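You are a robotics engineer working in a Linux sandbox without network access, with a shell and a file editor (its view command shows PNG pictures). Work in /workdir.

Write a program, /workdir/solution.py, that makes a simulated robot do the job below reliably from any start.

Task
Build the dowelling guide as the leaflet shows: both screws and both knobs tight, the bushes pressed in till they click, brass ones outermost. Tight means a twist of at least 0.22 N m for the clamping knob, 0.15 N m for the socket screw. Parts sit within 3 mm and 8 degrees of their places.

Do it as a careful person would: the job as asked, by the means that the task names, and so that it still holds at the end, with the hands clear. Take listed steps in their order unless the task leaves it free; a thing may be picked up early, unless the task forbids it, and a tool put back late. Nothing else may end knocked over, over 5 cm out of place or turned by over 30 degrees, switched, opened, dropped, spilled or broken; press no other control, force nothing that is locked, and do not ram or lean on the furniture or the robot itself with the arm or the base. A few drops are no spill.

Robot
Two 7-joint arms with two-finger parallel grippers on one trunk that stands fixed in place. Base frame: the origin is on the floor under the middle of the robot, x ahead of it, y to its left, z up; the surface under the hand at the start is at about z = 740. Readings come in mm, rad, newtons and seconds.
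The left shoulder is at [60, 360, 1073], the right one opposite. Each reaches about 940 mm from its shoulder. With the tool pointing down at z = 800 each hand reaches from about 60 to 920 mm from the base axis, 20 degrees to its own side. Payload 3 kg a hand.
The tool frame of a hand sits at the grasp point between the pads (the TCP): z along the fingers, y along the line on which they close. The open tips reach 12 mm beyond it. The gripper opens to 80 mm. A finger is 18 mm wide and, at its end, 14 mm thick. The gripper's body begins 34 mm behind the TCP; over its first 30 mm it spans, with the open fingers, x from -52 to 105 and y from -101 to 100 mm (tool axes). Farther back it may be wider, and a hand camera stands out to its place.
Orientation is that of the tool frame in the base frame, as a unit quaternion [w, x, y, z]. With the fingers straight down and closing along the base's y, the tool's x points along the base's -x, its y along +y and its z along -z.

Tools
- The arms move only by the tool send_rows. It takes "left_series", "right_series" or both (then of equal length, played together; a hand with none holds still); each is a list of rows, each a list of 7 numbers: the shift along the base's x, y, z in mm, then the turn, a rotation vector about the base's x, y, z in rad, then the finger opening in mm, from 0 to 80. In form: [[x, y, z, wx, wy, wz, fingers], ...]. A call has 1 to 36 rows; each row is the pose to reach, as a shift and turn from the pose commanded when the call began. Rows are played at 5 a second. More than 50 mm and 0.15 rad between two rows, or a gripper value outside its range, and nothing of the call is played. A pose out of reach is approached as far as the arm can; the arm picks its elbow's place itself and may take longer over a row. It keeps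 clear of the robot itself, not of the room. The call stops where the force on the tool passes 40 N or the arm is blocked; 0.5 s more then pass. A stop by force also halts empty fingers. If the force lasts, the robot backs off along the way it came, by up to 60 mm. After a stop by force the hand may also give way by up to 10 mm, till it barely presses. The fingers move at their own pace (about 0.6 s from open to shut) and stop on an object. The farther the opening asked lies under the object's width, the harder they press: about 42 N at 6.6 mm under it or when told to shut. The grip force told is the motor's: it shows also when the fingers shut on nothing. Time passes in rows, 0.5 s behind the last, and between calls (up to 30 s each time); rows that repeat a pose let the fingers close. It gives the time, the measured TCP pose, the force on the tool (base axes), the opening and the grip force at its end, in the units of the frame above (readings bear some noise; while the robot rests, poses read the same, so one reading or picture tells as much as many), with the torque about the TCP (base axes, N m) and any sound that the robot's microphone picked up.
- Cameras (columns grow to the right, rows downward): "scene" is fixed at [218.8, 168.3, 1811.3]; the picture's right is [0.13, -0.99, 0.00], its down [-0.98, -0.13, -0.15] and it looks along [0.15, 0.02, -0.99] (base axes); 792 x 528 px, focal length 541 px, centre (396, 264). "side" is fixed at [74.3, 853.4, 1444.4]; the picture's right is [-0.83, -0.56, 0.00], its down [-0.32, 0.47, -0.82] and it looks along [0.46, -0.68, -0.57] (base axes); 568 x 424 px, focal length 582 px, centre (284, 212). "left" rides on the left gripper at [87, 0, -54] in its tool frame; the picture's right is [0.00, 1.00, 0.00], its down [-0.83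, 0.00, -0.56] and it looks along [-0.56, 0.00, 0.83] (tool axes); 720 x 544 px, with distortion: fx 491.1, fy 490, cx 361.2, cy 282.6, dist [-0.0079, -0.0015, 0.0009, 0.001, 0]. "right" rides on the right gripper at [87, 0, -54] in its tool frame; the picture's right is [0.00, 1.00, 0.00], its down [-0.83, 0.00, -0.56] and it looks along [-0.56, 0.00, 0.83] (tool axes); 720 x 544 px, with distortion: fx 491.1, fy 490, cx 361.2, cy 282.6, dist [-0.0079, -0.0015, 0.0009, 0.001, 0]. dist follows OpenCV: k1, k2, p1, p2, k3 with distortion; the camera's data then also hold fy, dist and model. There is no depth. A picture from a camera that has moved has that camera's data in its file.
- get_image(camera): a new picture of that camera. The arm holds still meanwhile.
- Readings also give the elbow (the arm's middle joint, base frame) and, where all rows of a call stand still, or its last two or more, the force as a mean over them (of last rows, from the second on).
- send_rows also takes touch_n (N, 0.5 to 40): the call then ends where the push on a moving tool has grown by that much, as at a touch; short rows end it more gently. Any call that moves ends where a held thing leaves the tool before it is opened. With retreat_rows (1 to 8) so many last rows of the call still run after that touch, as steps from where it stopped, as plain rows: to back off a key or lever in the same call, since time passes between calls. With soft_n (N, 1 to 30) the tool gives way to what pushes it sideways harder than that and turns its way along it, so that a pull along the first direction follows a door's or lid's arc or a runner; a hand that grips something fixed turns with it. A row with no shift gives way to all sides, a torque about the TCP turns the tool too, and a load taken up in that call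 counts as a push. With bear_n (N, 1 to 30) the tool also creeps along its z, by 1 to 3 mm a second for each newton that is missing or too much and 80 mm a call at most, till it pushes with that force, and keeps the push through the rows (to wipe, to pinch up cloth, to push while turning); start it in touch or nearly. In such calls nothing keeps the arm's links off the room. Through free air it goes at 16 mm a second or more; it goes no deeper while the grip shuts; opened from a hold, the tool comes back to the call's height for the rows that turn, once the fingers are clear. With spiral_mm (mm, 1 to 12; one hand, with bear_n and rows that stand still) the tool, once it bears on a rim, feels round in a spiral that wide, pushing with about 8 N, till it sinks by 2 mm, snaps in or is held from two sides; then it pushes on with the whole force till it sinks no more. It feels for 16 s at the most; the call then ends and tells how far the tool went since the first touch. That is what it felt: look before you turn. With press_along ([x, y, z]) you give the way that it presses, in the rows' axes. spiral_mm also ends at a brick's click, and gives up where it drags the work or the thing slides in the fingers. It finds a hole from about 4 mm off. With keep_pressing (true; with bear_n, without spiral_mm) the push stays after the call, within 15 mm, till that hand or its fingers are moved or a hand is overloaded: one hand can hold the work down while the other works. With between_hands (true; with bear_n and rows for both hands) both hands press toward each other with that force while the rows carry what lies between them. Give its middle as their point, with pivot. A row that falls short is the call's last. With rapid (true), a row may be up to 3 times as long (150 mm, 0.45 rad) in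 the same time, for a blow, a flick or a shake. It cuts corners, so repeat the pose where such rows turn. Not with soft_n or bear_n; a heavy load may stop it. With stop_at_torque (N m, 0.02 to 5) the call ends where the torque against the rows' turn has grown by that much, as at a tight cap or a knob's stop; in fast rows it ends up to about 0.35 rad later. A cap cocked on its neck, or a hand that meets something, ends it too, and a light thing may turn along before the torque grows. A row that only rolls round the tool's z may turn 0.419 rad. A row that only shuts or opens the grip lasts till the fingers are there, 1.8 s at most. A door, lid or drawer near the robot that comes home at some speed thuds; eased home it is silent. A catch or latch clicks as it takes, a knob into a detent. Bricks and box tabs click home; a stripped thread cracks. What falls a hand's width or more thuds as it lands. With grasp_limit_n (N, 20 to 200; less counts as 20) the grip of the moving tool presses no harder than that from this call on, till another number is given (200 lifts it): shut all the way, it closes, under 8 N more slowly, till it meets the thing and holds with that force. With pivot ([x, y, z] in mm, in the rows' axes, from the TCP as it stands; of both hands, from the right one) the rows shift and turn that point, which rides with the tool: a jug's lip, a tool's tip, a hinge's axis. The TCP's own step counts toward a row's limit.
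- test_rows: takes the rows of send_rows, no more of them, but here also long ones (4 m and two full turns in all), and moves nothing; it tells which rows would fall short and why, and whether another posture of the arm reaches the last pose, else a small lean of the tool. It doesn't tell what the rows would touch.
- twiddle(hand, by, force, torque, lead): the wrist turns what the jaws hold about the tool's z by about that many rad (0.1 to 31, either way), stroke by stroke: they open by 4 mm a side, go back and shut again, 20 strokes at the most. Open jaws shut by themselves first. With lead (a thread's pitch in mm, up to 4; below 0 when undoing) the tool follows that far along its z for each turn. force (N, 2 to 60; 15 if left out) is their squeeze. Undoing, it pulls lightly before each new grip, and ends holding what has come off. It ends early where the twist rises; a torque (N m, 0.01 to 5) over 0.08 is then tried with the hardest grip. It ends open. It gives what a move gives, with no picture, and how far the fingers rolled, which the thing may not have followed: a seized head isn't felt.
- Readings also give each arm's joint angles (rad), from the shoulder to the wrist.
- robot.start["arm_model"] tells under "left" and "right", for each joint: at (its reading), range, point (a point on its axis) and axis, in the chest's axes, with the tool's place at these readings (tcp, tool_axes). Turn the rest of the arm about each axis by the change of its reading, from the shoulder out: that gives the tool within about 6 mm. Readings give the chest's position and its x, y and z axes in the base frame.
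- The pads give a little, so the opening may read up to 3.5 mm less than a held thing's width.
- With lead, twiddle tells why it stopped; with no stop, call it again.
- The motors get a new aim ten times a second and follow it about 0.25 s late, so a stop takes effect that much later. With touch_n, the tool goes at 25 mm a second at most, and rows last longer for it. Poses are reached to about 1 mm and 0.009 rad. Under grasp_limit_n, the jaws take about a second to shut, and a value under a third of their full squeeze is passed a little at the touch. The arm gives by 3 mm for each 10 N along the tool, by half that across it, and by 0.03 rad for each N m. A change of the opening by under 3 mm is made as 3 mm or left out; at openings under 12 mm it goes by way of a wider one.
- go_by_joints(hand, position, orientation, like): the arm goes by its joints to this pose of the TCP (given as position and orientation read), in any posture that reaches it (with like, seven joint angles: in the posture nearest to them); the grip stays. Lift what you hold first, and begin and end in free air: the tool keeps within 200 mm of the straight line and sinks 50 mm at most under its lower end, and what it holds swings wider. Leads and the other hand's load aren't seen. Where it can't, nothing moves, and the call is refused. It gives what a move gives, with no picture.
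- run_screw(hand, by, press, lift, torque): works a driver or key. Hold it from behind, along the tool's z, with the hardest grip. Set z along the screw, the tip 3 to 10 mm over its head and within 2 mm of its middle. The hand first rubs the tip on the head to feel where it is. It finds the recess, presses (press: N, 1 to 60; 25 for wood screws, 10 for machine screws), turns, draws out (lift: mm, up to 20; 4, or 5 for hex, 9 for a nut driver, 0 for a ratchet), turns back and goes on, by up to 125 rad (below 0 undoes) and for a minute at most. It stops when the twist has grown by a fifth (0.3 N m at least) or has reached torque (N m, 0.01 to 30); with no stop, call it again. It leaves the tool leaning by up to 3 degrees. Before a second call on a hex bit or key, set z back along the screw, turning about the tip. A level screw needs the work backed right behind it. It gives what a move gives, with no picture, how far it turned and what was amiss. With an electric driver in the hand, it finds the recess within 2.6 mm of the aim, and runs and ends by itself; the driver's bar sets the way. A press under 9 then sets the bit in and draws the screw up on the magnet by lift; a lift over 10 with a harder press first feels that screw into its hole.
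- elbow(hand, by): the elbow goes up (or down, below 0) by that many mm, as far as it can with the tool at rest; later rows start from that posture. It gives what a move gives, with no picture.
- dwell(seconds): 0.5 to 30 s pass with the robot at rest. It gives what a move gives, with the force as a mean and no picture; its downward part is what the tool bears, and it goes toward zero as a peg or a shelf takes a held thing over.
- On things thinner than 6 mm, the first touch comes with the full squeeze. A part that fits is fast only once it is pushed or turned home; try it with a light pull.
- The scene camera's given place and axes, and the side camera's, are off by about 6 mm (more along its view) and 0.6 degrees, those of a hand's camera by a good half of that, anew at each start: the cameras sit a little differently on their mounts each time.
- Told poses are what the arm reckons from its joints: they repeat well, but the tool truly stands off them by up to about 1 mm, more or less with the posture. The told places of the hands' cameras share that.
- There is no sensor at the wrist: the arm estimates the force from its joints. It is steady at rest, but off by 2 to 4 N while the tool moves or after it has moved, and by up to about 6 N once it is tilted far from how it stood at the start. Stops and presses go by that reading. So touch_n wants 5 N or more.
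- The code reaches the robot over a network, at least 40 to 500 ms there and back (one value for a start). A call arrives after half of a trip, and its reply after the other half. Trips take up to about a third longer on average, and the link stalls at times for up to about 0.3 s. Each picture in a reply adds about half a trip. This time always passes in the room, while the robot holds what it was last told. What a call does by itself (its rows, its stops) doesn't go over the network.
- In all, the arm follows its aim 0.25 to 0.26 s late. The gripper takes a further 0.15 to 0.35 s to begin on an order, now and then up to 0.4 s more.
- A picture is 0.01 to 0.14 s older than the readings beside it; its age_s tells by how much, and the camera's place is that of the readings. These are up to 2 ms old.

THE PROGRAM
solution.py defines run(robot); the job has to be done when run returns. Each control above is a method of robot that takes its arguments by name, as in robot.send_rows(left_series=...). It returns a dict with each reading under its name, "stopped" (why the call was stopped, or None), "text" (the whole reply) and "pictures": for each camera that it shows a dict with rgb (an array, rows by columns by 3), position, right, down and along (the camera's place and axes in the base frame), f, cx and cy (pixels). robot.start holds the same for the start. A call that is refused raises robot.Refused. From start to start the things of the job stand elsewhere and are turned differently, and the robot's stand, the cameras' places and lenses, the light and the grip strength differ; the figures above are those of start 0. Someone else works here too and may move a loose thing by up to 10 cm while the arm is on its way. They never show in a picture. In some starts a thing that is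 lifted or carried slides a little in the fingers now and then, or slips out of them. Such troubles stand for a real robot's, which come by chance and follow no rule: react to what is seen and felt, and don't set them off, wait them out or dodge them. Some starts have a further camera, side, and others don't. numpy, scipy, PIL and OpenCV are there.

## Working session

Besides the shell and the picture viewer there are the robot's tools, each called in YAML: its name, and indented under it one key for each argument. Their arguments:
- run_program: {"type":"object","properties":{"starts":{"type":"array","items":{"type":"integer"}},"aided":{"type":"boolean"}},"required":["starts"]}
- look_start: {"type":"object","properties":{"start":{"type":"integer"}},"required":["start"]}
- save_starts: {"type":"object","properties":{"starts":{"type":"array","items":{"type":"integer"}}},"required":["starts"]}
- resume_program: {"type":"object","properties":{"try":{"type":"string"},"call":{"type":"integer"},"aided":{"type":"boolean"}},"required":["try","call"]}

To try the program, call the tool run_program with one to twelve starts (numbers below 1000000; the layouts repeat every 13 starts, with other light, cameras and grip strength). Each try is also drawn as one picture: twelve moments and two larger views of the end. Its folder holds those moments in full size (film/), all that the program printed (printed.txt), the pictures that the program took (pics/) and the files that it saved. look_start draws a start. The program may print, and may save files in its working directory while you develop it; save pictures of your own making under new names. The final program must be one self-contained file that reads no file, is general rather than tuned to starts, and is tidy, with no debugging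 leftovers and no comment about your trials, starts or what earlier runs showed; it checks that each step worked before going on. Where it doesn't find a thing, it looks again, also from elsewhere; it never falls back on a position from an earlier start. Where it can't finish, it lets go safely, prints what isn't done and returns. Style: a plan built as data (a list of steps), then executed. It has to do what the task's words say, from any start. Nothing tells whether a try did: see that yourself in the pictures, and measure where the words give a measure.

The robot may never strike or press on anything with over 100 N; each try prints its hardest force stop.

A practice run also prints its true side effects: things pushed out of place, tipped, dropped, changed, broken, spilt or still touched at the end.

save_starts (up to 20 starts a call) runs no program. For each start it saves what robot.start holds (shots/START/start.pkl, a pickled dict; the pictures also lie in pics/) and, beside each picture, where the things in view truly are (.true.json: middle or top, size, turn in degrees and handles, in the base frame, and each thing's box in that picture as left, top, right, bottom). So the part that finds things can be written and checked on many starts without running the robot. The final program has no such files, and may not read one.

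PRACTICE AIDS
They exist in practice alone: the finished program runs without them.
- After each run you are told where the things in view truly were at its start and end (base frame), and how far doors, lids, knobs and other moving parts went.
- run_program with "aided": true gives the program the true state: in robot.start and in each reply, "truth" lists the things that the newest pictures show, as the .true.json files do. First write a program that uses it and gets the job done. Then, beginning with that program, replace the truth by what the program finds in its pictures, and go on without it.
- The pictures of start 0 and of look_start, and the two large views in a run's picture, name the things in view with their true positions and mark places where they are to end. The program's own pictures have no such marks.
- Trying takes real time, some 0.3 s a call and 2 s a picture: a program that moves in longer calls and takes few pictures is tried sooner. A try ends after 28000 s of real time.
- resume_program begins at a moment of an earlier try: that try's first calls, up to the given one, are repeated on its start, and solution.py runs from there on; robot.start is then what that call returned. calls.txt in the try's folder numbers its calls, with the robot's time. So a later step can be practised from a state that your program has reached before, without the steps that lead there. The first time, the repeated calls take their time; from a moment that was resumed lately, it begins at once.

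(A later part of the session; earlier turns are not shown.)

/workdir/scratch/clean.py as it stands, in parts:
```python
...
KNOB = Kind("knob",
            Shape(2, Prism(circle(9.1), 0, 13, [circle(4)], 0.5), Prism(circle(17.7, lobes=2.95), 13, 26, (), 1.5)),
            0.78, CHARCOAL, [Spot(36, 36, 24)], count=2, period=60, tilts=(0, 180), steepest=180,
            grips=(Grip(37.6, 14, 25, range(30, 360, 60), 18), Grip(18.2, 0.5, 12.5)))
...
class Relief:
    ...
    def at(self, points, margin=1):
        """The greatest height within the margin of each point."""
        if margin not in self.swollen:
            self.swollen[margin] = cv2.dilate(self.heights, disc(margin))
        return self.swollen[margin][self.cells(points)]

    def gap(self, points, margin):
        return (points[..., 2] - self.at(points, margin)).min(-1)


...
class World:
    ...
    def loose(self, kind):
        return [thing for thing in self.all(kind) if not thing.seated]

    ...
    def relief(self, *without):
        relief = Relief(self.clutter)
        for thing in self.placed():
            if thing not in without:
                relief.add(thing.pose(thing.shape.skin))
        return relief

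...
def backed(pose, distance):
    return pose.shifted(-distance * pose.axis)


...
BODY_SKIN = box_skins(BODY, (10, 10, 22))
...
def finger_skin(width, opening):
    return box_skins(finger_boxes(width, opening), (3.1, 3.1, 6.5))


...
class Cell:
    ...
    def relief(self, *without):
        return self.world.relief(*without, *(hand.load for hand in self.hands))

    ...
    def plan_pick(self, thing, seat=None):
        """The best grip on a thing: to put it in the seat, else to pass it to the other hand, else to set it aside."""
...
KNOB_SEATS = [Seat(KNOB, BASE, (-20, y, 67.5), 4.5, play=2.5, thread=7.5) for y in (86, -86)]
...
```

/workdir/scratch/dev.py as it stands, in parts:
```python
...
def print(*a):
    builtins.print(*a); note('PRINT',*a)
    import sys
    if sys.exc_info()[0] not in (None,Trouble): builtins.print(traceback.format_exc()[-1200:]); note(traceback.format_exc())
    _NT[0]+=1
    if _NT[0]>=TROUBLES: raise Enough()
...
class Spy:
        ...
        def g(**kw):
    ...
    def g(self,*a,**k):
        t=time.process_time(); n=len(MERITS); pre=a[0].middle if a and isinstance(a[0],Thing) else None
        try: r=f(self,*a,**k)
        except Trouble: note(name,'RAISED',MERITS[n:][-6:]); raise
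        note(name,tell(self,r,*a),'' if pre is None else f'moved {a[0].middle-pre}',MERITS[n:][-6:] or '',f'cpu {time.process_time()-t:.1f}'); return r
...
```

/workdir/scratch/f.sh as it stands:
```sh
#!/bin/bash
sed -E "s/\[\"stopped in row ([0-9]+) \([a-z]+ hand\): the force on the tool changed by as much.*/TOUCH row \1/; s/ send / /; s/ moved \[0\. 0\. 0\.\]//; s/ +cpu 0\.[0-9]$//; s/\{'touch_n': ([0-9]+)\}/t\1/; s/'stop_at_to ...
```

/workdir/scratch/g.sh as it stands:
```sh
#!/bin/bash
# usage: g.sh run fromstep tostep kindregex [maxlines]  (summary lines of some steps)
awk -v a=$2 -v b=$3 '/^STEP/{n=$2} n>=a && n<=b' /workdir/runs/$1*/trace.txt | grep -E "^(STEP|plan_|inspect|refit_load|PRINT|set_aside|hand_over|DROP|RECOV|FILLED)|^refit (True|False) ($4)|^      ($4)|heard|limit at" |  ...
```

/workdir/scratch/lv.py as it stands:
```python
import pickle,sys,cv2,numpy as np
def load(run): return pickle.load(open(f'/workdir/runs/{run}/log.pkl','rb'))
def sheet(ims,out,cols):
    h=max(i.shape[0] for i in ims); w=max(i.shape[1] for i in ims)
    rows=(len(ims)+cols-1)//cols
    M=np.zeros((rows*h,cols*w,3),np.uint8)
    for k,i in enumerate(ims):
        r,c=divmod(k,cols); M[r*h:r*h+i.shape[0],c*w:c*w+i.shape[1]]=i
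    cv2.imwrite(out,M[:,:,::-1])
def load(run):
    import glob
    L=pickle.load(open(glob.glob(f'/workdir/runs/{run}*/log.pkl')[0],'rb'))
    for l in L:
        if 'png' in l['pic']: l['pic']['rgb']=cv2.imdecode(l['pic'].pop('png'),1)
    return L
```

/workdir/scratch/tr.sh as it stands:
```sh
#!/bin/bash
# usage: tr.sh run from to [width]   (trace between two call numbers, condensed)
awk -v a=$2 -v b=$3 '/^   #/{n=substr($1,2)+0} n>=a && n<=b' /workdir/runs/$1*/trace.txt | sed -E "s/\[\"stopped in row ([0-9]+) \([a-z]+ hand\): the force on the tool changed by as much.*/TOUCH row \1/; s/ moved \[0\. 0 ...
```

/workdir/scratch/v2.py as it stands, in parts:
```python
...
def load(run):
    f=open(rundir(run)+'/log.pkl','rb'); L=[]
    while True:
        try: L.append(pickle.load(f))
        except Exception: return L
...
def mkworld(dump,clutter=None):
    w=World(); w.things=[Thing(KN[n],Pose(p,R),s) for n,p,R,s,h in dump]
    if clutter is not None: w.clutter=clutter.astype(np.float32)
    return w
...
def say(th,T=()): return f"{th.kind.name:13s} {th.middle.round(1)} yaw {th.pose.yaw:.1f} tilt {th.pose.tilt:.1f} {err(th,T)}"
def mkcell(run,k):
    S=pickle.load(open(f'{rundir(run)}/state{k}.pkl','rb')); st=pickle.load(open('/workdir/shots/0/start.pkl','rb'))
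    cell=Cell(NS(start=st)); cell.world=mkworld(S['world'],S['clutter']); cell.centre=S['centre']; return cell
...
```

```bash
cd /workdir && scratch/g.sh 040_start133 14 16 'knob' 70 200
```

```text
STEP 14 set a knob on its stud call 593 t 1372.6 real 2105
plan_pick cost 5.4 right p[365.  259.1 775.7] lean 0 yaw 93 held[ 0.   0.  23.7] psi 0 w 37.6 o 49.6
refit True knob [365.2 259.2 765. ] yaw 33.2 tilt 0.0 err[ 0.2 -0.8 -0. ] yaw 94.0 tilt 0 moved [ 0.2  0.1 -0. ] [0.92]
refit_load knob [366.1 259.5 814. ] yaw 32.9 tilt 0.3 err[ 0.1 -0.5 -1. ] yaw 93.0 tilt 0 grasp [-0.1 -0.1 11.7] rot 0.5  [0.81]
plan_put cost 2.8 right p[456.  203.9 845.2] lean 0 yaw 117 held[-0.2 -0.2 24.7] psi 0 w 38 o 50
plan_put cost 2.8 right p[456.  203.9 845.2] lean 0 yaw 117 held[-0.2 -0.2 24.7] psi 0 w 38 o 50
refit_load knob [455.7 204.  866. ] yaw 56.8 tilt 0.4 err[-0.3 -1.  -1. ] yaw 117.0 tilt 0 grasp [-0.1 -0.  11.8] rot 0.7  [0.76, 0.76, 0.75, 0.81, 0.34]
refit_load knob [456.8 203.5 842.4] yaw 56.2 tilt 0.8 err[-0.2 -0.5 -0.6] yaw 117.0 tilt 1 grasp [-0.2 -0.1 11.2] rot 0.2  [0.82]
refit True knob [456.3 203.9 832.5] yaw 56.5 tilt 0.0 err[ 0.3 -1.1  0.5] yaw 117.0 tilt 0 moved [ 0.2 -0.5  0. ] [0.89]
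STEP 15 tighten a knob call 614 t 1405.1 real 2146
STEP 16 set a knob on its stud call 701 t 1564.5 real 2564
plan_pick cost 91.1 right p[650.7  -4.6 767.2] lean 8 yaw 3 held[-7.3  0.  25.1] psi 52 w 37.6 o 53.6
inspect True knob [646.1  -2.1 755.6] yaw 30.6 tilt 53.1 err[ 0.1 -1.1  0.6] yaw -103.0 tilt 52 moved [0.  0.  1.4] [0.47, 0.5, 0.47, 0.87, 0.88, 0.86] cpu 8.2
plan_pick cost 90.0 right p[648.4  -4.1 764.5] lean 8 yaw 5 held[-5.6  0.  20.7] psi 52 w 37.6 o 53.6
refit True knob [645.5  -2.2 755.5] yaw 30.0 tilt 51.6 err[-0.5 -1.2  0.5] yaw -103.0 tilt 52 moved [-0.6 -0.2 -0.1] [0.76, 0.77]
PRINT set a knob on its stud: the fingers shut to 40.3 mm on the knob
      knob [455.1 203.  825.2] yaw -95.6 tilt 0.0 err[ 0.1 -0.   0.2] yaw 84.0 tilt 0
      knob [645.9  -3.7 756.1] yaw 31.8 tilt 53.5 err[-1.1 -1.7  1.1] yaw -103.0 tilt 52
plan_pick cost 100.5 right p[648.2  -6.1 765.9] lean 9 yaw 5 held[-6.4  0.  21.3] psi 52 w 37.6 o 50.6  cpu 1.0
inspect True knob [646.4  -3.5 755.5] yaw 30.1 tilt 53.2 err[-0.6 -1.5  0.5] yaw -103.0 tilt 52 moved [ 0.5  0.2 -0.6] [0.48, 0.49, 0.47, 0.84, 0.85, 0.85] cpu 8.4
plan_pick cost 96.9 right p[648.7  -5.9 767.4] lean 8 yaw 4 held[-8.   0.  22.5] psi 52 w 37.6 o 53.6
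refit True knob [645.8  -3.7 755.4] yaw 28.1 tilt 51.4 err[-1.2 -1.7  0.4] yaw -103.0 tilt 52 moved [-0.6 -0.2 -0.1] [0.92]
refit_load knob [645.8  -3.8 805.5] yaw 14.2 tilt 47.1 err[-2.2 -1.8  1.5] yaw -104.0 tilt 49 grasp [ 3.8 -0.1 13.4] rot 50.9  [0.48, 0.57, 0.4, 0.53, 0.3]
plan_put NONE
plan_pick cost 26.9 right p[370.4 -32.5 782.4] lean 26 yaw 38 held[-6.6 11.4 25.1] psi 22 w 37.6 o 57.6
set_aside
plan_pick cost 25.5 right p[374.6 -29.  785.1] lean 26 yaw 38 held[-4.5  7.7 28. ] psi 22 w 37.6 o 57.6
inspect True knob [382.4 -35.  767.1] yaw 114.7 tilt 52.4 err[-0.6 -1.   0.1] yaw -19.0 tilt 52 moved [ 2.9  0.9 -3. ] [0.45, 0.41, 0.42, 0.95, 0.95, 0.96] cpu 7.0
plan_pick cost 46.8 right p[376.4 -35.7 780.8] lean 25 yaw 43 held[-6.8 11.7 19.5] psi 22 w 37.6 o 50.6  cpu 3.9
refit True knob [383.  -34.9 767.1] yaw 114.8 tilt 52.4 err[ 0.  -0.9  0.1] yaw -19.0 tilt 52 moved [ 0.6  0.2 -0. ] [0.83]
PRINT set a knob on its stud: the fingers met something on their way to the knob
      knob [455.1 203.  825.2] yaw -95.6 tilt 0.0 err[ 0.1 -0.   0.2] yaw 84.0 tilt 0
      knob [382.2 -35.2 766.8] yaw 114.6 tilt 52.7 err[-0.8 -1.2 -0.2] yaw -19.0 tilt 52
plan_pick cost 53.6 right p[375.3 -37.7 776. ] lean 26 yaw 43 held[-5.8 10.1 14.9] psi 22 w 37.6 o 50.6  cpu 11.6
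inspect True knob [382.3 -35.  767.2] yaw 114.0 tilt 51.8 err[-0.7 -1.   0.2] yaw -19.0 tilt 52 moved [0.  0.2 0.5] [0.92]
plan_pick cost 52.6 right p[376.3 -35.3 781.7] lean 25 yaw 43 held[-7.  12.1 20.5] psi 22 w 37.6 o 50.6  cpu 10.6
refit True knob [382.7 -35.  767.2] yaw 113.8 tilt 52.3 err[-0.3 -1.   0.2] yaw -19.0 tilt 52 moved [ 0.4  0.  -0. ] [0.8, 0.8]
PRINT set a knob on its stud: the fingers met something on their way to the knob
      knob [455.1 203.  825.2] yaw -95.6 tilt 0.0 err[ 0.1 -0.   0.2] yaw 84.0 tilt 0
      knob [382.7 -35.  767.2] yaw 113.8 tilt 52.3 err[-0.3 -1.   0.2] yaw -19.0 tilt 52
plan_pick cost 59.7 right p[375.5 -37.8 775.4] lean 25 yaw 42 held[-5.6  9.7 14. ] psi 22 w 37.6 o 50.6  cpu 18.2
inspect True knob [382.4 -35.1 767.3] yaw 114.3 tilt 51.8 err[-0.6 -1.1  0.3] yaw -19.0 tilt 52 moved [-0.3 -0.1  0.1] [0.97]
plan_pick cost 58.6 right p[376.5 -35.5 781.8] lean 25 yaw 43 held[-7.  12.1 20.5] psi 22 w 37.6 o 50.6  cpu 16.9
refit True knob [382.9 -34.9 767.3] yaw 114.5 tilt 52.0 err[-0.1 -0.9  0.3] yaw -19.0 tilt 52 moved [ 0.5  0.2 -0. ] [0.83]
PRINT set a knob on its stud: the fingers met something on their way to the knob
      knob [455.1 203.  825.2] yaw -95.6 tilt 0.0 err[ 0.1 -0.   0.2] yaw 84.0 tilt 0
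      knob [382.9 -34.9 767.3] yaw 114.5 tilt 52.0 err[-0.1 -0.9  0.3] yaw -19.0 tilt 52
plan_pick cost 65.9 right p[375.6 -38.3 774.6] lean 25 yaw 43 held[-5.4  9.4 13.1] psi 22 w 37.6 o 50.6  cpu 16.7
inspect True knob [382.4 -35.3 767.1] yaw 114.1 tilt 51.6 err[-0.6 -1.3  0.1] yaw -19.0 tilt 52 moved [-0.5 -0.3 -0.1] [0.97]
plan_pick cost 64.6 right p[376.6 -35.3 782.6] lean 25 yaw 43 held[-7.2 12.4 21.4] psi 22 w 37.6 o 50.6  cpu 15.9
refit True knob [383.2 -35.  767.1] yaw 114.7 tilt 51.9 err[ 0.2 -1.   0.1] yaw -19.0 tilt 52 moved [ 0.9  0.2 -0. ] [0.83]
PRINT set a knob on its stud: the fingers met something on their way to the knob
      knob [455.1 203.  825.2] yaw -95.6 tilt 0.0 err[ 0.1 -0.   0.2] yaw 84.0 tilt 0
      knob [382.2 -35.  767.2] yaw 114.6 tilt 52.9 err[-0.8 -1.   0.2] yaw -19.0 tilt 52
plan_pick cost 70.9 right p[376.2 -35.5 780.9] lean 26 yaw 43 held[-6.8 11.7 19.5] psi 22 w 37.6 o 50.6  cpu 18.8
inspect True knob [382.3 -35.2 766.9] yaw 113.9 tilt 51.4 err[-0.7 -1.2 -0.1] yaw -19.0 tilt 52 moved [ 0.1 -0.2 -0.2] [0.97]
plan_pick cost 70.6 right p[376.5 -35.3 782.4] lean 24 yaw 43 held[-7.2 12.4 21.4] psi 22 w 37.6 o 50.6  cpu 17.9
refit True knob [383.1 -34.8 766.9] yaw 114.4 tilt 51.8 err[ 0.1 -0.8 -0.1] yaw -19.0 tilt 52 moved [ 0.8  0.4 -0. ] [0.79, 0.8]
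PRINT set a knob on its stud: the fingers met something on their way to the knob
      knob [455.1 203.  825.2] yaw -95.6 tilt 0.0 err[ 0.1 -0.   0.2] yaw 84.0 tilt 0
      knob [382.  -35.  767.3] yaw 114.6 tilt 52.7 err[-1.  -1.   0.3] yaw -19.0 tilt 52
plan_pick cost 76.8 right p[376.3 -35.2 781.9] lean 26 yaw 43 held[-7.  12.1 20.5] psi 22 w 37.6 o 50.6  cpu 18.3
inspect True knob [382.4 -35.1 766.8] yaw 114.1 tilt 51.6 err[-0.6 -1.1 -0.2] yaw -19.0 tilt 52 moved [ 0.4 -0.  -0.5] [0.99]
plan_pick cost 76.5 right p[376.4 -35.5 781.3] lean 25 yaw 43 held[-7.  12.1 20.5] psi 22 w 37.6 o 50.6  cpu 15.3
refit True knob [383.  -34.6 766.8] yaw 113.6 tilt 51.9 err[-0.  -0.6 -0.2] yaw -19.0 tilt 52 moved [ 0.6  0.5 -0. ] [0.85]
PRINT set a knob on its stud: the fingers met something on their way to the knob
      knob [455.1 203.  825.2] yaw -95.6 tilt 0.0 err[ 0.1 -0.   0.2] yaw 84.0 tilt 0
      knob [382.2 -35.1 767. ] yaw 114.7 tilt 52.7 err[-0.8 -1.1  0. ] yaw -19.0 tilt 52
plan_pick cost 81.7 right p[385.3 -30.5 775.9] lean 16 yaw 89 held[-4.1  0.  22.7] psi 52 w 37.6 o 53.6  cpu 16.9
inspect True knob [382.4 -35.1 766.9] yaw 114.0 tilt 51.4 err[-0.6 -1.1 -0.1] yaw -19.0 tilt 52 moved [ 0.2 -0.  -0.1] [0.99]
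```

```bash
cd /workdir && n=$(grep -n "fingers met something" runs/040_start133/trace.txt | head -2 | tail -1 | cut -d: -f1); sed -n "$((n-7)),$((n))p" runs/040_start133/trace.txt | sed -E "s/\[\"stopped in row ([0-9]+).*/TOUCH \1/" | cut -c1-170; grep -n "pic .* approach" runs/040_start133/trace.txt | awk -F: -v n=$n '$1<n' | tail -1; echo; sed -n 801,926p runs/040_start140/trace.txt | sed -E 's/ send / /' | cut -c1-110 | awk 'NR<12 || NR>38'; sed -n 985,997p runs/040_start140/trace.txt | cut -c1-110
```

```text
   #849 1856.1 go_b l 0  p[440.1, 470.9, 1040.1] F[-0.1, 2.8, 1.4] T0.05 w29.7 
   #851 1860.8 send r 18  p[384.1, -20.1, 819.8] F[1.2, 0.3, 0.2] T0.0 w50.5 
   #852 pic 215 right approach
refit True knob [382.7 -35.  767.2] yaw 113.8 tilt 52.3 err[-0.3 -1.   0.2] yaw -19.0 tilt 52 moved [ 0.4  0.  -0. ] [0.8, 0.8] cpu 0.0
   #853 1862.5 send r 3  p[382.8, -24.1, 808.9] F[1.0, 0.3, -1.6] T-0.04 w50.5 
   #854 1864.6 send r 8 {'touch_n': 7} p[378.9, -31.7, 790.7] F[1.0, 0.9, -0.1] T-0.08 w50.5 TOUCH 6
   #855 1865.9 send r 4 {'touch_n': 7} p[378.8, -31.6, 790.4] F[1.2, -0.3, 0.8] T-0.05 w50.5 TOUCH 3
PRINT set a knob on its stud: the fingers met something on their way to the knob
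1132:   #852 pic 215 right approach

STEP 15 tighten a knob call 613 t 1380.1 real 1792
   #615 1385.6 r 17  p[440.2, -470.3, 1039.8] F[-0.3, 0.5, -0.1] T-0.16 w49.5 
   #617 1389.9 l 11  p[513.3, 100.8, 885.3] F[-1.3, 1.2, 0.5] T0.09 w49.8 
   #618 pic 160 left thread_left
refit True base [532.1  15.7 788. ] yaw -0.3 tilt 0.0 err[ 0.1 -0.3 -0. ] yaw -90.0 tilt 0 moved [ 0.2  0.7 -0
thread_left 7.38 knob [512.7 101.6 832.4] yaw 59.7 tilt 0.0 err[-0.3 -0.4  0.4] yaw 180.0 tilt 0 [0.25, 1.0, 0
   #619 1393.3 l 4  p[512.0, 102.2, 872.2] F[-2.3, 1.0, 1.0] T0.08 w49.8 
   #620 1395.6 l 7 {'touch_n': 7} p[511.7, 101.2, 845.2] F[-1.6, 0.5, 1.5] T0.09 w49.8 
   #621 1397.0 l 1  p[511.7, 101.3, 845.3] F[-1.8, 0.4, 1.1] T0.07 w36.6 
   #622 1400.5 l 13  p[511.7, 101.4, 844.3] F[-0.7, 0.0, 1.3] T0.05 w36.6 
   #623 1402.0 l 1  p[511.7, 101.3, 844.4] F[-1.3, 0.9, 1.1] T-0.05 w49.5 
   #651 1477.1 l 1  p[512.6, 104.5, 837.9] F[-3.6, 0.8, 0.9] T0.19 w49.5 
   #652 1480.6 l 13  p[511.3, 98.9, 838.9] F[-1.9, 0.3, 1.5] T0.2 w49.5 
   #653 1482.5 l 1  p[511.4, 99.0, 838.8] F[-1.2, -2.2, 1.2] T0.2 w39.6 
   #654 1484.1 l 3  p[511.5, 98.9, 838.8] F[-7.6, 3.7, 19.2] T0.2 w39.6 
   #655 1485.5 l 3  p[510.8, 99.4, 838.7] F[-11.7, 3.0, 19.9] T0.08 w39.6 
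   #656 1487.0 l 3  p[510.3, 100.3, 838.6] F[-11.3, 5.2, 20.1] T0.19 w39.6 
   #657 1488.6 l 3  p[509.9, 101.0, 838.4] F[-12.2, 7.3, 20.2] T0.09 w39.6 
   #658 1490.1 l 3  p[510.1, 101.8, 838.6] F[-11.8, 11.8, 19.3] T0.25 w39.9 
   #659 1491.6 l 3  p[509.8, 102.6, 838.4] F[-13.2, 14.1, 20.4] T0.16 w39.9 
   #660 1493.1 l 3  p[510.3, 103.3, 838.2] F[-11.9, 13.9, 21.6] T0.24 w39.9 
   #661 1494.8 l 3  p[510.7, 104.0, 838.3] F[-11.1, 16.8, 22.0] T0.12 w39.9 
   #662 1496.3 l 3  p[511.4, 104.9, 838.3] F[-10.2, 15.8, 22.4] T0.17 w39.9 
   #663 1497.9 l 3  p[512.1, 105.7, 838.1] F[-7.8, 17.9, 21.6] T0.18 w39.6 
   #664 1499.4 l 3  p[512.9, 105.9, 838.1] F[-7.6, 19.2, 21.8] T0.12 w39.6 
   #665 1500.9 l 3  p[513.9, 103.2, 838.1] F[0.7, 10.4, 15.6] T0.29 w39.6 
   #666 1502.4 l 3  p[514.7, 103.5, 838.0] F[2.0, 13.6, 15.9] T0.09 w39.6 
   #667 1504.0 l 3  p[515.6, 103.8, 838.0] F[1.8, 14.0, 17.1] T0.28 w39.6 
   #668 1505.5 l 3  p[516.4, 103.6, 837.9] F[4.6, 12.0, 14.9] T0.24 w39.6 
   #669 1507.0 l 3  p[517.1, 103.4, 837.9] F[8.7, 8.4, 14.4] T0.09 w39.6 
   #670 1508.5 l 3  p[515.9, 102.2, 837.8] F[7.6, 8.1, 16.2] T0.29 w39.6 
   #671 1510.0 l 3  p[516.6, 101.8, 837.5] F[8.2, 7.3, 16.4] T0.19 w39.6 
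   #672 1511.5 l 3  p[516.7, 101.1, 837.8] F[7.1, 4.0, 16.0] T0.26 w39.6 
   #673 1513.0 l 3  p[515.8, 100.6, 837.5] F[4.5, 4.7, 14.0] T0.13 w39.6 
   #674 1514.5 l 3  p[515.9, 100.0, 837.7] F[8.2, 3.1, 14.2] T0.19 w39.6 
   #675 1516.0 l 3  p[515.9, 98.8, 837.6] F[7.2, -0.9, 14.9] T0.18 w39.6 
   #676 1517.5 l 3  p[516.1, 97.9, 837.6] F[9.2, -1.1, 14.6] T0.09 w39.6 
   #677 1519.0 l 3  p[515.1, 97.0, 837.6] F[8.1, -3.0, 11.9] T0.16 w39.3 
   #678 1520.5 l 3  p[512.1, 98.9, 837.7] F[1.4, -1.3, -0.2] T0.06 w39.3 
   #679 1522.3 l 1  p[512.1, 98.9, 837.7] F[-0.7, 2.2, -0.3] T0.05 w49.2 
   #680 1525.9 l 13  p[511.8, 102.3, 837.7] F[-2.6, 0.7, 1.2] T0.12 w49.5 
   #681 1528.0 l 1  p[511.6, 102.5, 837.5] F[-2.3, 0.9, 1.8] T0.05 w40.3 
   #682 1529.5 l 3  p[511.7, 102.4, 837.5] F[-7.2, 4.0, 17.4] T0.03 w40.3 
   #683 1531.0 l 3  p[512.6, 102.0, 837.3] F[-5.6, 2.1, 16.4] T0.02 w40.3 
   #684 1532.5 l 3  p[513.2, 101.7, 837.2] F[-3.3, -0.2, 13.7] T0.11 w40.6 
   #685 1534.0 l 3  p[513.9, 101.0, 837.3] F[-1.5, -2.0, 11.8] T0.09 w40.6 
   #686 1535.5 l 3  p[514.4, 100.3, 837.4] F[0.5, -0.9, 12.8] T-0.05 w40.6 
   #687 1537.1 l 3  p[514.5, 99.7, 837.1] F[3.7, -3.6, 11.2] T0.13 w40.6 
   #688 1538.6 l 3  p[514.8, 99.1, 837.3] F[2.9, -4.1, 11.0] T0.13 w40.6 
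   #689 1540.1 l 3  p[514.4, 98.5, 837.3] F[2.8, -4.0, 11.8] T0.18 w40.6 
   #690 1541.6 l 3  p[514.1, 98.0, 837.2] F[2.8, -6.3, 11.1] T0.22 w40.6 
   #691 1543.1 l 3  p[513.7, 97.3, 837.2] F[1.4, -7.2, 11.6] T0.1 w40.6 
   #692 1544.6 l 3  p[513.3, 96.9, 837.2] F[0.1, -8.5, 12.2] T0.12 w40.6 
   #693 1546.1 l 3  p[512.4, 96.7, 837.0] F[0.2, -8.4, 12.6] T0.11 w40.6 
   #694 1547.6 l 3  p[511.6, 96.6, 836.8] F[-2.6, -7.6, 13.2] T0.12 w40.3 
   #695 1549.2 l 3  p[511.2, 96.3, 836.9] F[-4.2, -8.1, 15.3] T0.01 w40.3 
   #696 1550.6 l 3  p[510.3, 96.3, 836.7] F[-7.0, -10.7, 14.5] T0.15 w40.3 
   #697 1552.1 l 3  p[509.8, 96.6, 836.7] F[-6.1, -10.4, 14.4] T0.16 w40.3 
   #698 1553.6 l 3  p[509.3, 96.6, 836.6] F[-9.4, -10.1, 15.7] T-0.02 w40.3 
   #699 1555.1 l 3  p[508.6, 97.1, 836.4] F[-11.9, -8.3, 16.6] T0.18 w40.3 
   #700 1556.7 l 3  p[508.1, 97.6, 836.4] F[-11.4, -7.4, 17.0] T0.2 w40.3 
   #701 1558.2 l 3  p[507.7, 98.2, 836.5] F[-12.5, -5.1, 18.9] T0.09 w40.3 
   #702 1559.8 l 3  p[507.7, 99.0, 836.3] F[-15.5, -3.4, 17.9] T0.06 w40.3 
   #703 1561.3 l 3  p[509.0, 100.3, 836.3] F[-11.5, -0.4, 13.6] T0.17 w40.3 
   #704 1562.8 l 3  p[508.8, 100.8, 836.2] F[-12.0, 1.6, 15.0] T0.14 w40.3 
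   #705 1564.3 l 3  p[508.5, 101.6, 836.2] F[-13.0, 2.7, 13.7] T0.1 w40.3 
   #706 1565.9 l 3  p[510.8, 102.3, 836.2] F[-4.9, -1.6, 0.1] T0.0 w40.3 
   #707 1567.5 l 1  p[511.9, 102.2, 837.4] F[-3.0, -0.1, -1.0] T0.05 w50.2 
   #708 1570.7 l 11  p[512.4, 102.1, 837.2] F[-0.7, 2.0, 0.7] T0.08 w50.2 
   #709 1572.7 l 1  p[512.2, 102.3, 837.1] F[-0.7, 1.7, 0.6] T0.04 w40.3 
   #710 1574.2 l 3  p[512.3, 102.3, 837.0] F[-6.4, 5.8, 18.6] T0.0 w40.3 
   #711 1575.7 l 3  p[512.1, 103.1, 837.1] F[-5.4, 7.3, 16.3] T0.21 w40.3 
   #712 1577.2 l 3  p[512.2, 103.7, 837.0] F[-6.2, 8.5, 17.0] T0.2 w40.3 
   #713 1578.7 l 3  p[512.4, 104.2, 837.0] F[-5.4, 8.1, 16.1] T0.16 w40.3 
   #714 1580.2 l 3  p[512.8, 104.7, 836.9] F[-5.4, 7.6, 16.1] T0.26 w40.3 
   #715 1581.7 l 3  p[513.2, 105.2, 836.9] F[-3.9, 11.5, 16.5] T0.27 w40.3 
   #716 1583.2 l 3  p[513.3, 105.4, 836.7] F[-2.3, 10.6, 15.3] T0.25 w40.3 
   #717 1584.9 l 3  p[513.8, 105.7, 836.6] F[-1.1, 11.9, 14.4] T0.15 w40.3 
   #718 1586.4 l 3  p[514.6, 105.9, 836.6] F[2.3, 11.2, 15.0] T0.11 w40.3 
   #719 1588.0 l 3  p[515.1, 106.0, 836.6] F[0.7, 11.3, 14.7] T0.15 w40.3 
   #720 1589.5 l 3  p[515.6, 106.0, 836.6] F[0.8, 10.6, 14.2] T0.19 w40.3 
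   #721 1591.1 l 3  p[516.2, 105.8, 836.5] F[2.4, 11.1, 15.1] T0.15 w40.3 
   #722 1592.6 l 3  p[516.6, 105.5, 836.5] F[5.2, 11.0, 15.4] T0.28 w40.3 
   #723 1594.1 l 3  p[516.8, 104.9, 836.5] F[5.2, 9.6, 16.4] T0.16 w40.3 
   #724 1595.6 l 3  p[517.0, 104.5, 836.4] F[8.2, 6.9, 16.0] T0.16 w40.3 
   #725 1597.1 l 3  p[516.9, 103.9, 836.3] F[6.7, 6.9, 15.5] T0.37 w40.3 
   #726 1598.6 l 3  p[515.5, 102.4, 836.1] F[4.6, 5.1, 15.7] T0.28 w39.9 
   #727 1600.1 l 3  p[515.0, 101.6, 835.8] F[3.4, 2.2, 12.7] T0.37 w38.6 
   #728 1602.1 l 3  p[514.5, 101.1, 834.9] F[2.2, 3.0, 12.3] T0.54 w36.6 
   #729 1603.7 l 3  p[513.7, 100.6, 834.8] F[2.4, 0.0, 13.5] T0.21 w36.6 
   #730 1605.2 l 3  p[511.8, 100.8, 834.9] F[-1.1, -1.3, 9.1] T0.49 w36.6 
   #731 1606.7 l 3  p[512.0, 100.8, 834.8] F[-5.2, 0.9, 9.8] T0.74 w36.6 
   #732 1608.4 l 3  p[511.8, 102.2, 835.1] F[-2.9, -0.7, 0.0] T0.15 w36.6 
   #733 1609.8 l 1  p[512.1, 102.4, 837.2] F[-3.3, 0.6, -0.9] T0.1 w49.8 
   #734 1611.9 l 5  p[511.3, 102.3, 881.8] F[-1.7, 0.5, 0.9] T0.08 w49.8 
   #735 pic 161 left thread_left
refit False base [532.1  15.7 788. ] yaw -0.3 tilt 0.0 err[22.1  1.7 -0. ] yaw -104.0 tilt 0 moved [0. 0. 0.] 
thread_left RAISED [0.38, 0.34]
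PRINT tighten a knob: the knob is not to be seen in its place
   #774 1680.1 send l 3  p[510.8, 102.6, 864.9] F[-1.9, 1.3, 0.7] T0.12 w49.8 
   #775 1682.4 send l 7 {'touch_n': 7} p[511.2, 102.1, 836.9] F[-3.0, 0.9, 1.8] T0.2 w49.8 
   #776 1684.4 send l 1  p[511.2, 102.1, 837.0] F[-1.6, 0.1, 1.9] T0.42 w36.6 
   #777 1686.0 send l 3  p[511.3, 102.1, 837.0] F[-7.8, 5.0, 18.4] T0.21 w36.6 
   #778 1687.5 send l 3  p[511.4, 102.0, 836.9] F[-8.7, 4.2, 18.6] T1.03 w36.6 
   #779 1689.2 send l 3  p[512.7, 102.4, 836.8] F[-5.8, 4.2, 18.1] T0.7 w36.6 
   #780 1690.7 send l 3  p[513.1, 102.2, 836.8] F[-3.9, 3.7, 14.7] T0.95 w36.6 
   #781 1692.2 send l 3  p[512.7, 102.3, 836.8] F[1.4, 0.7, 3.3] T0.34 w36.6 
   #782 1694.0 send l 1  p[512.7, 102.3, 836.7] F[-2.4, 1.2, 0.6] T0.06 w49.8 
   #783 1695.9 send l 5  p[511.1, 102.1, 881.8] F[-0.9, 1.5, -0.3] T0.12 w49.8 
   #784 pic 179 left thread_left
refit True base [499.   15.1 788. ] yaw -22.2 tilt 0.0 err[-0.   0.1 -0. ] yaw -112.0 tilt 0 moved [-11.1   0.
thread_left -0.62 knob [512.6 102.2 824.4] yaw 25.8 tilt 0.0 err[-0.4  0.2 -0.6] yaw 86.0 tilt 0 [0.24, 0.23, 
```

```bash
cd /workdir && scratch/tr.sh 040_start140 622 652 100; scratch/tr.sh 038_start121 716 731 100;  scratch/tr.sh 040_start139 1 2000 100 | awk '/^STEP 15/{f=1} /^STEP 16/{f=0} f' | sed -n 6,42p
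```

```text
   #622 1400.5 l 13  p[511.7, 101.4, 844.3] F[-0.7, 0.0, 1.3] T0.05 w36.6 
   #623 1402.0 l 1  p[511.7, 101.3, 844.4] F[-1.3, 0.9, 1.1] T-0.05 w49.5 
   #624 1405.5 l 13  p[511.9, 102.5, 844.0] F[-0.6, 1.7, -1.4] T0.12 w49.5 
   #625 1407.6 l 1  p[511.7, 102.7, 843.8] F[-0.4, 1.7, -1.4] T0.14 w36.6 
   #626 1411.1 l 13  p[512.9, 103.3, 842.9] F[-3.7, 4.0, 0.2] T0.09 w36.6 
   #627 1412.6 l 1  p[512.1, 102.2, 843.1] F[-2.3, 0.7, 0.1] T-0.01 w49.8 
   #628 1416.1 l 13  p[511.9, 101.8, 843.1] F[-2.7, 1.0, 1.3] T0.09 w49.8 
   #629 1418.1 l 1  p[512.2, 101.7, 843.2] F[-3.2, 1.2, 1.3] T0.2 w36.6 
   #630 1421.6 l 13  p[512.4, 100.8, 842.4] F[-4.2, -2.6, -0.2] T0.16 w36.6 
   #631 1423.1 l 1  p[512.4, 101.8, 842.3] F[-4.0, 0.2, -1.0] T0.11 w49.5 
   #632 1426.6 l 13  p[512.0, 102.0, 842.5] F[-2.4, 1.8, 0.7] T0.13 w49.5 
   #633 1428.5 l 1  p[512.0, 102.3, 842.4] F[-2.0, 1.5, 0.8] T0.13 w36.6 
   #634 1432.0 l 13  p[513.5, 104.0, 841.3] F[-3.0, 5.3, -0.2] T0.13 w36.6 
   #635 1434.0 l 1  p[513.6, 104.0, 841.4] F[-1.8, 0.9, -0.1] T0.14 w49.5 
   #636 1437.6 l 13  p[510.5, 99.3, 842.2] F[-1.0, 0.3, 1.7] T0.02 w49.5 
   #637 1439.6 l 1  p[511.0, 99.3, 842.3] F[-0.7, 0.2, 1.4] T0.02 w40.9 
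   #638 1443.1 l 13  p[511.0, 99.0, 841.4] F[0.3, -0.9, -0.1] T0.27 w40.9 
   #639 1444.9 l 1  p[511.1, 100.2, 841.4] F[-1.6, 0.5, -0.6] T0.17 w49.8 
   #640 1448.5 l 13  p[511.7, 101.6, 840.3] F[-0.3, 1.2, 0.7] T0.12 w49.8 
   #641 1450.0 l 1  p[511.4, 101.9, 840.2] F[-0.1, 0.9, 1.1] T0.11 w40.6 
   #642 1453.5 l 13  p[512.5, 102.8, 839.5] F[-2.3, 4.4, 0.3] T0.23 w40.6 
   #643 1455.7 l 1  p[512.4, 102.6, 839.4] F[-1.3, -0.1, 0.3] T0.12 w49.8 
   #644 1459.3 l 13  p[511.5, 100.8, 840.1] F[-2.5, 0.8, 0.6] T0.08 w49.8 
   #645 1461.3 l 1  p[511.7, 100.7, 840.3] F[-2.7, 0.3, 0.9] T0.02 w38.9 
   #646 1464.9 l 13  p[511.9, 100.2, 839.1] F[0.7, -2.3, -0.5] T0.14 w38.9 
   #647 1466.2 l 1  p[511.9, 100.6, 839.2] F[-1.3, 1.5, -0.9] T0.14 w49.8 
   #648 1469.7 l 13  p[511.7, 102.0, 839.1] F[-3.2, 1.7, 0.4] T0.07 w49.8 
   #649 1471.7 l 1  p[511.6, 102.4, 838.7] F[-2.3, 1.5, 1.0] T0.07 w38.6 
   #650 1475.2 l 13  p[512.5, 104.4, 837.9] F[-4.0, 5.0, 0.6] T0.2 w38.6 
   #651 1477.1 l 1  p[512.6, 104.5, 837.9] F[-3.6, 0.8, 0.9] T0.19 w49.5 
   #652 1480.6 l 13  p[511.3, 98.9, 838.9] F[-1.9, 0.3, 1.5] T0.2 w49.5 
   #716 1374.2 r 13  p[506.0, -171.1, 840.1] F[-0.1, 0.8, -1.1] T-0.04 w49.6 
   #717 1375.9 r 1  p[506.0, -171.4, 840.1] F[-0.9, -0.1, -0.5] T0.04 w36.6 
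   #718 1379.1 r 13  p[506.3, -170.0, 839.1] F[0.5, 3.5, 0.8] T0.0 w36.6 
   #719 1380.5 r 1  p[506.3, -170.1, 839.1] F[1.0, -0.9, 0.2] T0.06 w49.6 
   #720 1383.7 r 13  p[505.0, -172.6, 839.3] F[0.2, 0.5, -1.3] T-0.24 w49.6 
   #721 1385.3 r 1  p[505.0, -172.3, 839.4] F[-0.8, -0.1, -2.0] T-0.26 w36.6 
   #722 1388.5 r 13  p[504.5, -174.3, 838.6] F[-2.5, -1.7, -0.1] T0.02 w36.6 
   #723 1390.1 r 1  p[504.4, -174.3, 838.6] F[0.6, 1.7, -0.7] T0.03 w49.6 
   #724 1393.3 r 13  p[506.2, -169.5, 838.1] F[0.1, 1.7, -1.8] T0.0 w49.6 
   #725 1395.0 r 1  p[506.3, -169.9, 838.1] F[0.5, 3.2, -0.6] T-0.07 w40.8 
   #726 1396.2 r 3  p[506.4, -169.9, 838.1] F[-5.1, 0.3, 17.0] T-0.09 w40.8 
   #727 1397.4 r 3  p[506.6, -170.7, 838.0] F[-4.2, -4.3, 17.7] T-0.01 w40.8 
   #728 1398.5 r 3  p[506.8, -171.2, 837.9] F[-4.9, -8.5, 16.8] T0.05 w41.0 
   #729 1399.7 r 3  p[507.0, -171.7, 837.8] F[-4.1, -10.1, 18.7] T0.17 w40.8 
   #730 1400.9 r 3  p[506.9, -172.1, 837.8] F[-7.6, -12.4, 18.0] T0.05 w40.8 
   #731 1402.1 r 3  p[506.6, -172.7, 837.7] F[-5.9, -10.4, 17.3] T0.06 w40.8 
   #453 814.7 l 4  p[563.3, 49.2, 872.1] F[-1.9, 0.9, 2.2] T0.09 w49.7 
   #454 816.8 l 7 t7 p[562.0, 50.1, 845.2] F[-0.9, 0.3, 2.9] T0.04 w49.7 
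   #455 818.6 l 1  p[562.3, 49.9, 845.3] F[0.3, 0.2, 2.7] T0.05 w36.4 
   #456 822.0 l 13  p[562.2, 49.9, 844.4] F[-0.2, -0.2, 1.4] T-0.12 w36.4 
   #457 823.4 l 1  p[562.4, 49.8, 844.4] F[0.0, 0.3, 2.1] T0.06 w49.3 
   #458 826.7 l 13  p[562.5, 49.2, 843.6] F[-0.2, 0.7, 2.9] T-0.12 w49.3 
   #459 828.5 l 1  p[562.4, 49.4, 843.7] F[-0.2, 0.9, 2.6] T-0.11 w36.8 
   #460 831.8 l 13  p[563.2, 49.3, 842.9] F[0.3, 1.4, 1.7] T-0.15 w36.8 
   #461 833.2 l 1  p[563.1, 49.2, 842.9] F[0.1, 0.4, 1.2] T-0.01 w49.7 
   #462 836.6 l 13  p[562.7, 49.7, 842.9] F[-1.3, -0.3, -1.9] T-0.11 w49.7 
   #463 838.5 l 1  p[562.8, 49.6, 842.9] F[-1.1, -0.5, -1.8] T-0.13 w36.8 
   #464 841.8 l 13  p[562.3, 49.3, 842.1] F[-2.9, 3.7, 4.7] T0.0 w36.8 
   #465 843.3 l 1  p[562.4, 49.1, 842.2] F[-1.2, 0.8, 2.8] T-0.12 w49.7 
   #466 846.6 l 13  p[562.8, 49.6, 842.1] F[-0.1, -1.2, 3.0] T0.03 w49.7 
   #467 848.5 l 1  p[563.1, 49.8, 841.9] F[-0.2, -1.1, 3.2] T0.02 w36.8 
   #468 851.8 l 13  p[562.3, 49.3, 841.0] F[-3.8, -0.2, 3.0] T-0.1 w36.8 
   #469 853.5 l 1  p[563.4, 49.5, 841.2] F[-1.9, -0.3, 3.5] T-0.01 w49.7 
   #470 856.9 l 13  p[562.5, 49.3, 841.4] F[1.1, -0.3, 3.0] T-0.1 w49.7 
   #471 858.7 l 1  p[562.7, 49.5, 841.5] F[1.4, -0.5, 3.6] T-0.11 w36.8 
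   #472 862.0 l 13  p[562.4, 49.6, 840.7] F[-1.0, 1.2, 3.1] T-0.14 w36.8 
   #473 863.1 l 1  p[562.3, 49.6, 840.6] F[-1.3, 1.3, 3.0] T-0.11 w49.7 
   #474 866.5 l 13  p[563.2, 49.4, 840.4] F[-1.0, -0.5, 2.5] T-0.18 w49.7 
   #475 868.3 l 1  p[563.1, 49.5, 840.4] F[-0.8, -1.2, 2.1] T-0.16 w36.8 
   #476 871.6 l 13  p[562.9, 49.2, 839.3] F[-3.6, -0.1, 2.6] T-0.14 w36.8 
   #477 873.0 l 1  p[563.3, 49.1, 839.6] F[-1.6, 1.6, 1.5] T-0.07 w49.7 
   #478 876.4 l 13  p[562.3, 50.3, 839.9] F[0.0, 1.7, 0.7] T0.0 w49.7 
   #479 878.2 l 1  p[562.4, 50.3, 839.9] F[-0.3, 1.6, 0.9] T-0.04 w36.4 
   #480 881.6 l 13  p[561.5, 49.6, 839.3] F[-5.1, 0.7, 4.8] T0.01 w36.4 
   #481 882.9 l 1  p[562.8, 49.6, 838.7] F[-2.9, 0.3, 3.2] T0.0 w49.3 
   #482 886.2 l 13  p[563.0, 49.9, 838.9] F[0.2, 0.3, 2.7] T-0.1 w49.3 
   #483 888.1 l 1  p[562.9, 50.1, 839.0] F[-1.6, 2.9, 3.0] T-0.12 w36.8 
   #484 890.8 l 10  p[562.2, 48.9, 838.5] F[-2.1, -2.1, 1.2] T-0.13 w36.8 
   #485 892.1 l 1  p[562.8, 50.2, 838.4] F[-0.8, -0.4, 1.3] T-0.05 w49.7 
   #486 894.6 l 8  p[563.0, 48.7, 838.4] F[-1.3, 1.0, 2.6] T-0.12 w49.7 
   #487 896.4 l 1  p[563.0, 48.9, 838.3] F[-1.0, 2.0, 2.9] T-0.03 w36.8 
   #488 897.7 l 3  p[563.1, 48.9, 838.3] F[-6.0, 4.7, 18.3] T-0.04 w36.8 
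   #489 899.0 l 3  p[563.2, 48.8, 838.3] F[-5.0, 4.9, 18.5] T-0.07 w36.8 
```

```bash
cd /workdir && cat > scratch/y4.py <<'EOF'
exec(open('/workdir/scratch/v2.py').read())
L=load('040_start133'); l=L[215]; cell=mkcell('040_start133',16); cl=cell.world.clutter; w=cell.world=mkworld(l['world'],cl)
th=w.loose(KNOB)[0]; print(say(th)); m=cell.plan_pick(th,KNOB_SEATS[1]); print(m.cost,m.tool.p,180-m.tool.tilt,m.opening)
rel=cell.relief(th)
for b in range(0,45,4):
    t=backed(m.tool,b); B=t(BODY_SKIN); F=t(finger_skin(m.width,m.opening)); g=B[:,2]-rel.at(B,1); print(b,t.p,'body',g.min().round(1),B[g.argmin()],BODY_SKIN[g.argmin()],'fingers',rel.gap(F,1.5).round(1))
EOF
timeout 200 python3 scratch/y4.py; awk '/^STEP/{n=$2} n>=6 && n<=7' runs/040_start133/trace.txt | grep -E "^STEP| run_ |^thread_left|^refit_load|PRINT" | sed -E "s/\{'by.*0.45\} //" | cut -c1-190 | head -40
```

```text
knob          [382.3 -35.  767.2] yaw 114.0 tilt 51.8 
46.58606955698664 [376.32 -35.31 781.74] 24.77450152601969 50.6
0 [376.32 -35.31 781.74] body 8.7 [418.57  27.63 818.73] [-53.   9. -65.] fingers 9.2
4 [377.03 -33.79 785.37] body -6.7 [415.53  21.19 803.3 ] [-53.   9. -44.] fingers 12.9
8 [377.75 -32.28 789.01] body -3.1 [416.25  22.71 806.93] [-53.   9. -44.] fingers 16.5
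12 [378.47 -30.76 792.64] body 0.6 [416.96  24.22 810.56] [-53.   9. -44.] fingers 20.1
16 [379.18 -29.24 796.27] body 4.2 [417.68  25.74 814.19] [-53.   9. -44.] fingers 23.8
20 [379.9  -27.73 799.9 ] body 7.8 [418.4   27.25 817.83] [-53.   9. -44.] fingers 27.4
24 [380.62 -26.21 803.53] body 11.5 [419.11  28.77 821.46] [-53.   9. -44.] fingers 31.0
28 [381.33 -24.7  807.17] body 15.1 [419.83  30.28 825.09] [-53.   9. -44.] fingers 34.7
32 [382.05 -23.18 810.8 ] body 18.1 [426.81  25.48 830.12] [-53.   0. -44.] fingers 38.3
36 [382.77 -21.67 814.43] body 21.8 [427.52  27.   833.75] [-53.   0. -44.] fingers 41.9
40 [383.49 -20.15 818.06] body 25.4 [428.24  28.51 837.38] [-53.   0. -44.] fingers 45.6
44 [384.2  -18.64 821.69] body 29.0 [428.96  30.03 841.02] [-53.   0. -44.] fingers 49.2
STEP 6 tighten a socket screw call 337 t 713.7 real 941
refit_load hex key [582.1 -73.7 858.9] yaw -179.9 tilt 0.6 err[ 0.1  1.3 -2.1] yaw -90.0 tilt 0 grasp [ 0.2 -0.1 47.4] rot 0.3  [1.31] cpu 0.0
refit_load hex key [506.4  67.  908.7] yaw 179.8 tilt 0.2 err[ 0.4  1.  -2.3] yaw -90.0 tilt 0 grasp [ 0.3 -0.5 47.8] rot 0.3  [1.25] cpu 0.0
refit_load hex key [506.5  66.7 862.9] yaw 179.2 tilt 0.3 err[ 0.5  0.7 -2.1] yaw -91.0 tilt 1 grasp [ 0.3 -0.3 47.7] rot 0.4  [1.23] cpu 0.0
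   #355 800.3 run_ r 0 p[507.7, 60.9, 909.8] F[-0.7, -1.0, -2.5] T-0.15 w15.8 ['turned: 3.508']
thread_left 0.06 socket screw [506.2  67.7 785.1] yaw -129.4 tilt 0.0 err[ 0.2 -1.3  0.1] yaw -88.0 tilt 0 [1.1, 1.11, 1.1, 1.1]
refit_load hex key [505.8  67.7 909.5] yaw 178.9 tilt 0.3 err[-0.2  0.7 -1.5] yaw -91.0 tilt 0 grasp [ 0.2 -0.2 46.9] rot 0.5  [1.29] cpu 0.0
refit_load hex key [506.3  66.6 862.7] yaw 179.5 tilt 0.3 err[ 0.3  0.6 -1.3] yaw -90.0 tilt 1 grasp [ 0.3 -0.2 47.3] rot 0.5  [1.27] cpu 0.0
   #364 875.4 run_ r 0 p[509.1, 64.4, 902.0] F[-0.4, -0.1, -0.9] T-0.05 w15.8 ['turned: 0.0', 'stopped: the bit has found no recess']
thread_left 0.07 socket screw [506.5  68.2 785.1] yaw -130.9 tilt 0.0 err[ 0.5 -0.8  0.1] yaw -88.0 tilt 0 [1.11, 1.11, 1.11, 1.1]
refit_load hex key [507.3  68.5 909.9] yaw 179.8 tilt 0.5 err[ 0.3  0.5 -1.1] yaw -90.0 tilt 1 grasp [ 0.1 -0.4 46.1] rot 0.3  [1.25] cpu 0.0
refit_load hex key [505.9  68.1 862.2] yaw 179.2 tilt 0.2 err[-0.1  1.1 -1.8] yaw -90.0 tilt 0 grasp [ 0.2 -0.5 46.9] rot 0.2  [1.26] cpu 0.0
   #373 950.4 run_ r 0 p[508.3, 63.7, 901.9] F[0.0, 0.2, -0.6] T-0.05 w15.8 ['turned: 0.0', 'stopped: the bit has found no recess']
thread_left -0.61 socket screw [506.2  68.  784.4] yaw -130.9 tilt 0.0 err[ 0.2 -1.  -0.6] yaw -88.0 tilt 0 [1.13, 1.13, 1.12, 1.12]
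refit_load hex key [506.8  68.1 910.1] yaw 179.8 tilt 1.0 err[-0.2  0.1 -0.9] yaw -90.0 tilt 1 grasp [ 0.1  0.  45.6] rot 1.1  [1.26] cpu 0.0
refit_load hex key [505.7  67.6 863.4] yaw 179.8 tilt 0.3 err[-0.3  0.6 -0.6] yaw -90.0 tilt 1 grasp [ 0.1 -0.5 45.8] rot 0.9  [1.24] cpu 0.0
   #382 1015.9 run_ r 0 p[508.9, 57.5, 881.1] F[0.0, 0.2, -2.5] T-0.23 w15.8 ['turned: 7.121', 'stopped: the work gives way under the push']
thread_left 0.12 socket screw [496.   68.7 785.1] yaw -134.4 tilt 0.0 err[-0.  -1.3  0.1] yaw -91.0 tilt 0 [1.14, 1.14, 1.14, 0.57]
PRINT tighten a socket screw: the screw does not go tight
refit_load hex key [579.6 -76.3 909.2] yaw 179.6 tilt 0.3 err[-0.4 -0.3 -0.8] yaw -90.0 tilt 0 grasp [ 0.1 -0.2 45.6] rot 1.1  [1.26] cpu 0.0
refit_load hex key [580.6 -75.5 834. ] yaw -179.8 tilt 0.6 err[-0.4  0.5 -1. ] yaw -90.0 tilt 0 grasp [ 0.1 -0.3 45.8] rot 0.8  [1.26] cpu 0.0
refit_load hex key [581.9 -75.9 860.6] yaw 179.4 tilt 0.7 err[-0.1 -0.9  0.6] yaw -91.0 tilt 0 grasp [-0.3 -0.3 48.3] rot 0.4  [1.29] cpu 0.0
refit_load hex key [496.   68.5 908.3] yaw 176.7 tilt 0.1 err[ 0.  -0.5  0.3] yaw -93.0 tilt 0 grasp [-0.3 -0.5 48.6] rot 0.4  [1.24] cpu 0.0
refit_load hex key [495.7  68.3 863.5] yaw 176.8 tilt 0.2 err[-0.3 -0.7  0.5] yaw -93.0 tilt 0 grasp [-0.4 -0.5 48.2] rot 0.4  [1.28] cpu 0.0
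   #454 1136.8 run_ r 0 p[496.5, 70.9, 900.6] F[-0.4, 0.3, -1.3] T0.0 w15.8 ['turned: 0.367', 'stopped: the twist has grown']
thread_left 0.22 socket screw [495.9  68.6 785.2] yaw -134.6 tilt 0.0 err[-0.1 -1.4  0.2] yaw -114.0 tilt 0 [1.19, 1.19, 1.19, 1.19]
STEP 7 tighten a socket screw call 456 t 1138.8 real 1736
refit_load hex key [502.3 160.4 908.2] yaw 176.6 tilt 0.1 err[ 0.3 -0.6  0.2] yaw -93.0 tilt 0 grasp [-0.5 -0.2 48.4] rot 0.5  [1.13] cpu 0.0
refit_load hex key [500.8 160.4 862.9] yaw 176.5 tilt 0.1 err[-0.2 -0.6 -0.1] yaw -93.0 tilt 0 grasp [-0.4  0.  48.8] rot 0.4  [1.25] cpu 0.0
   #463 1167.8 run_ r 0 p[499.6, 160.4, 900.3] F[0.3, 0.4, -1.4] T-0.14 w15.8 ['turned: 0.611', 'stopped: the twist has grown']
thread_left -0.02 socket screw [501.7 160.6 785. ] yaw -93.4 tilt 0.0 err[-0.3 -1.4 -0. ] yaw -171.0 tilt 0 [1.16, 1.15, 1.15, 1.14]
```

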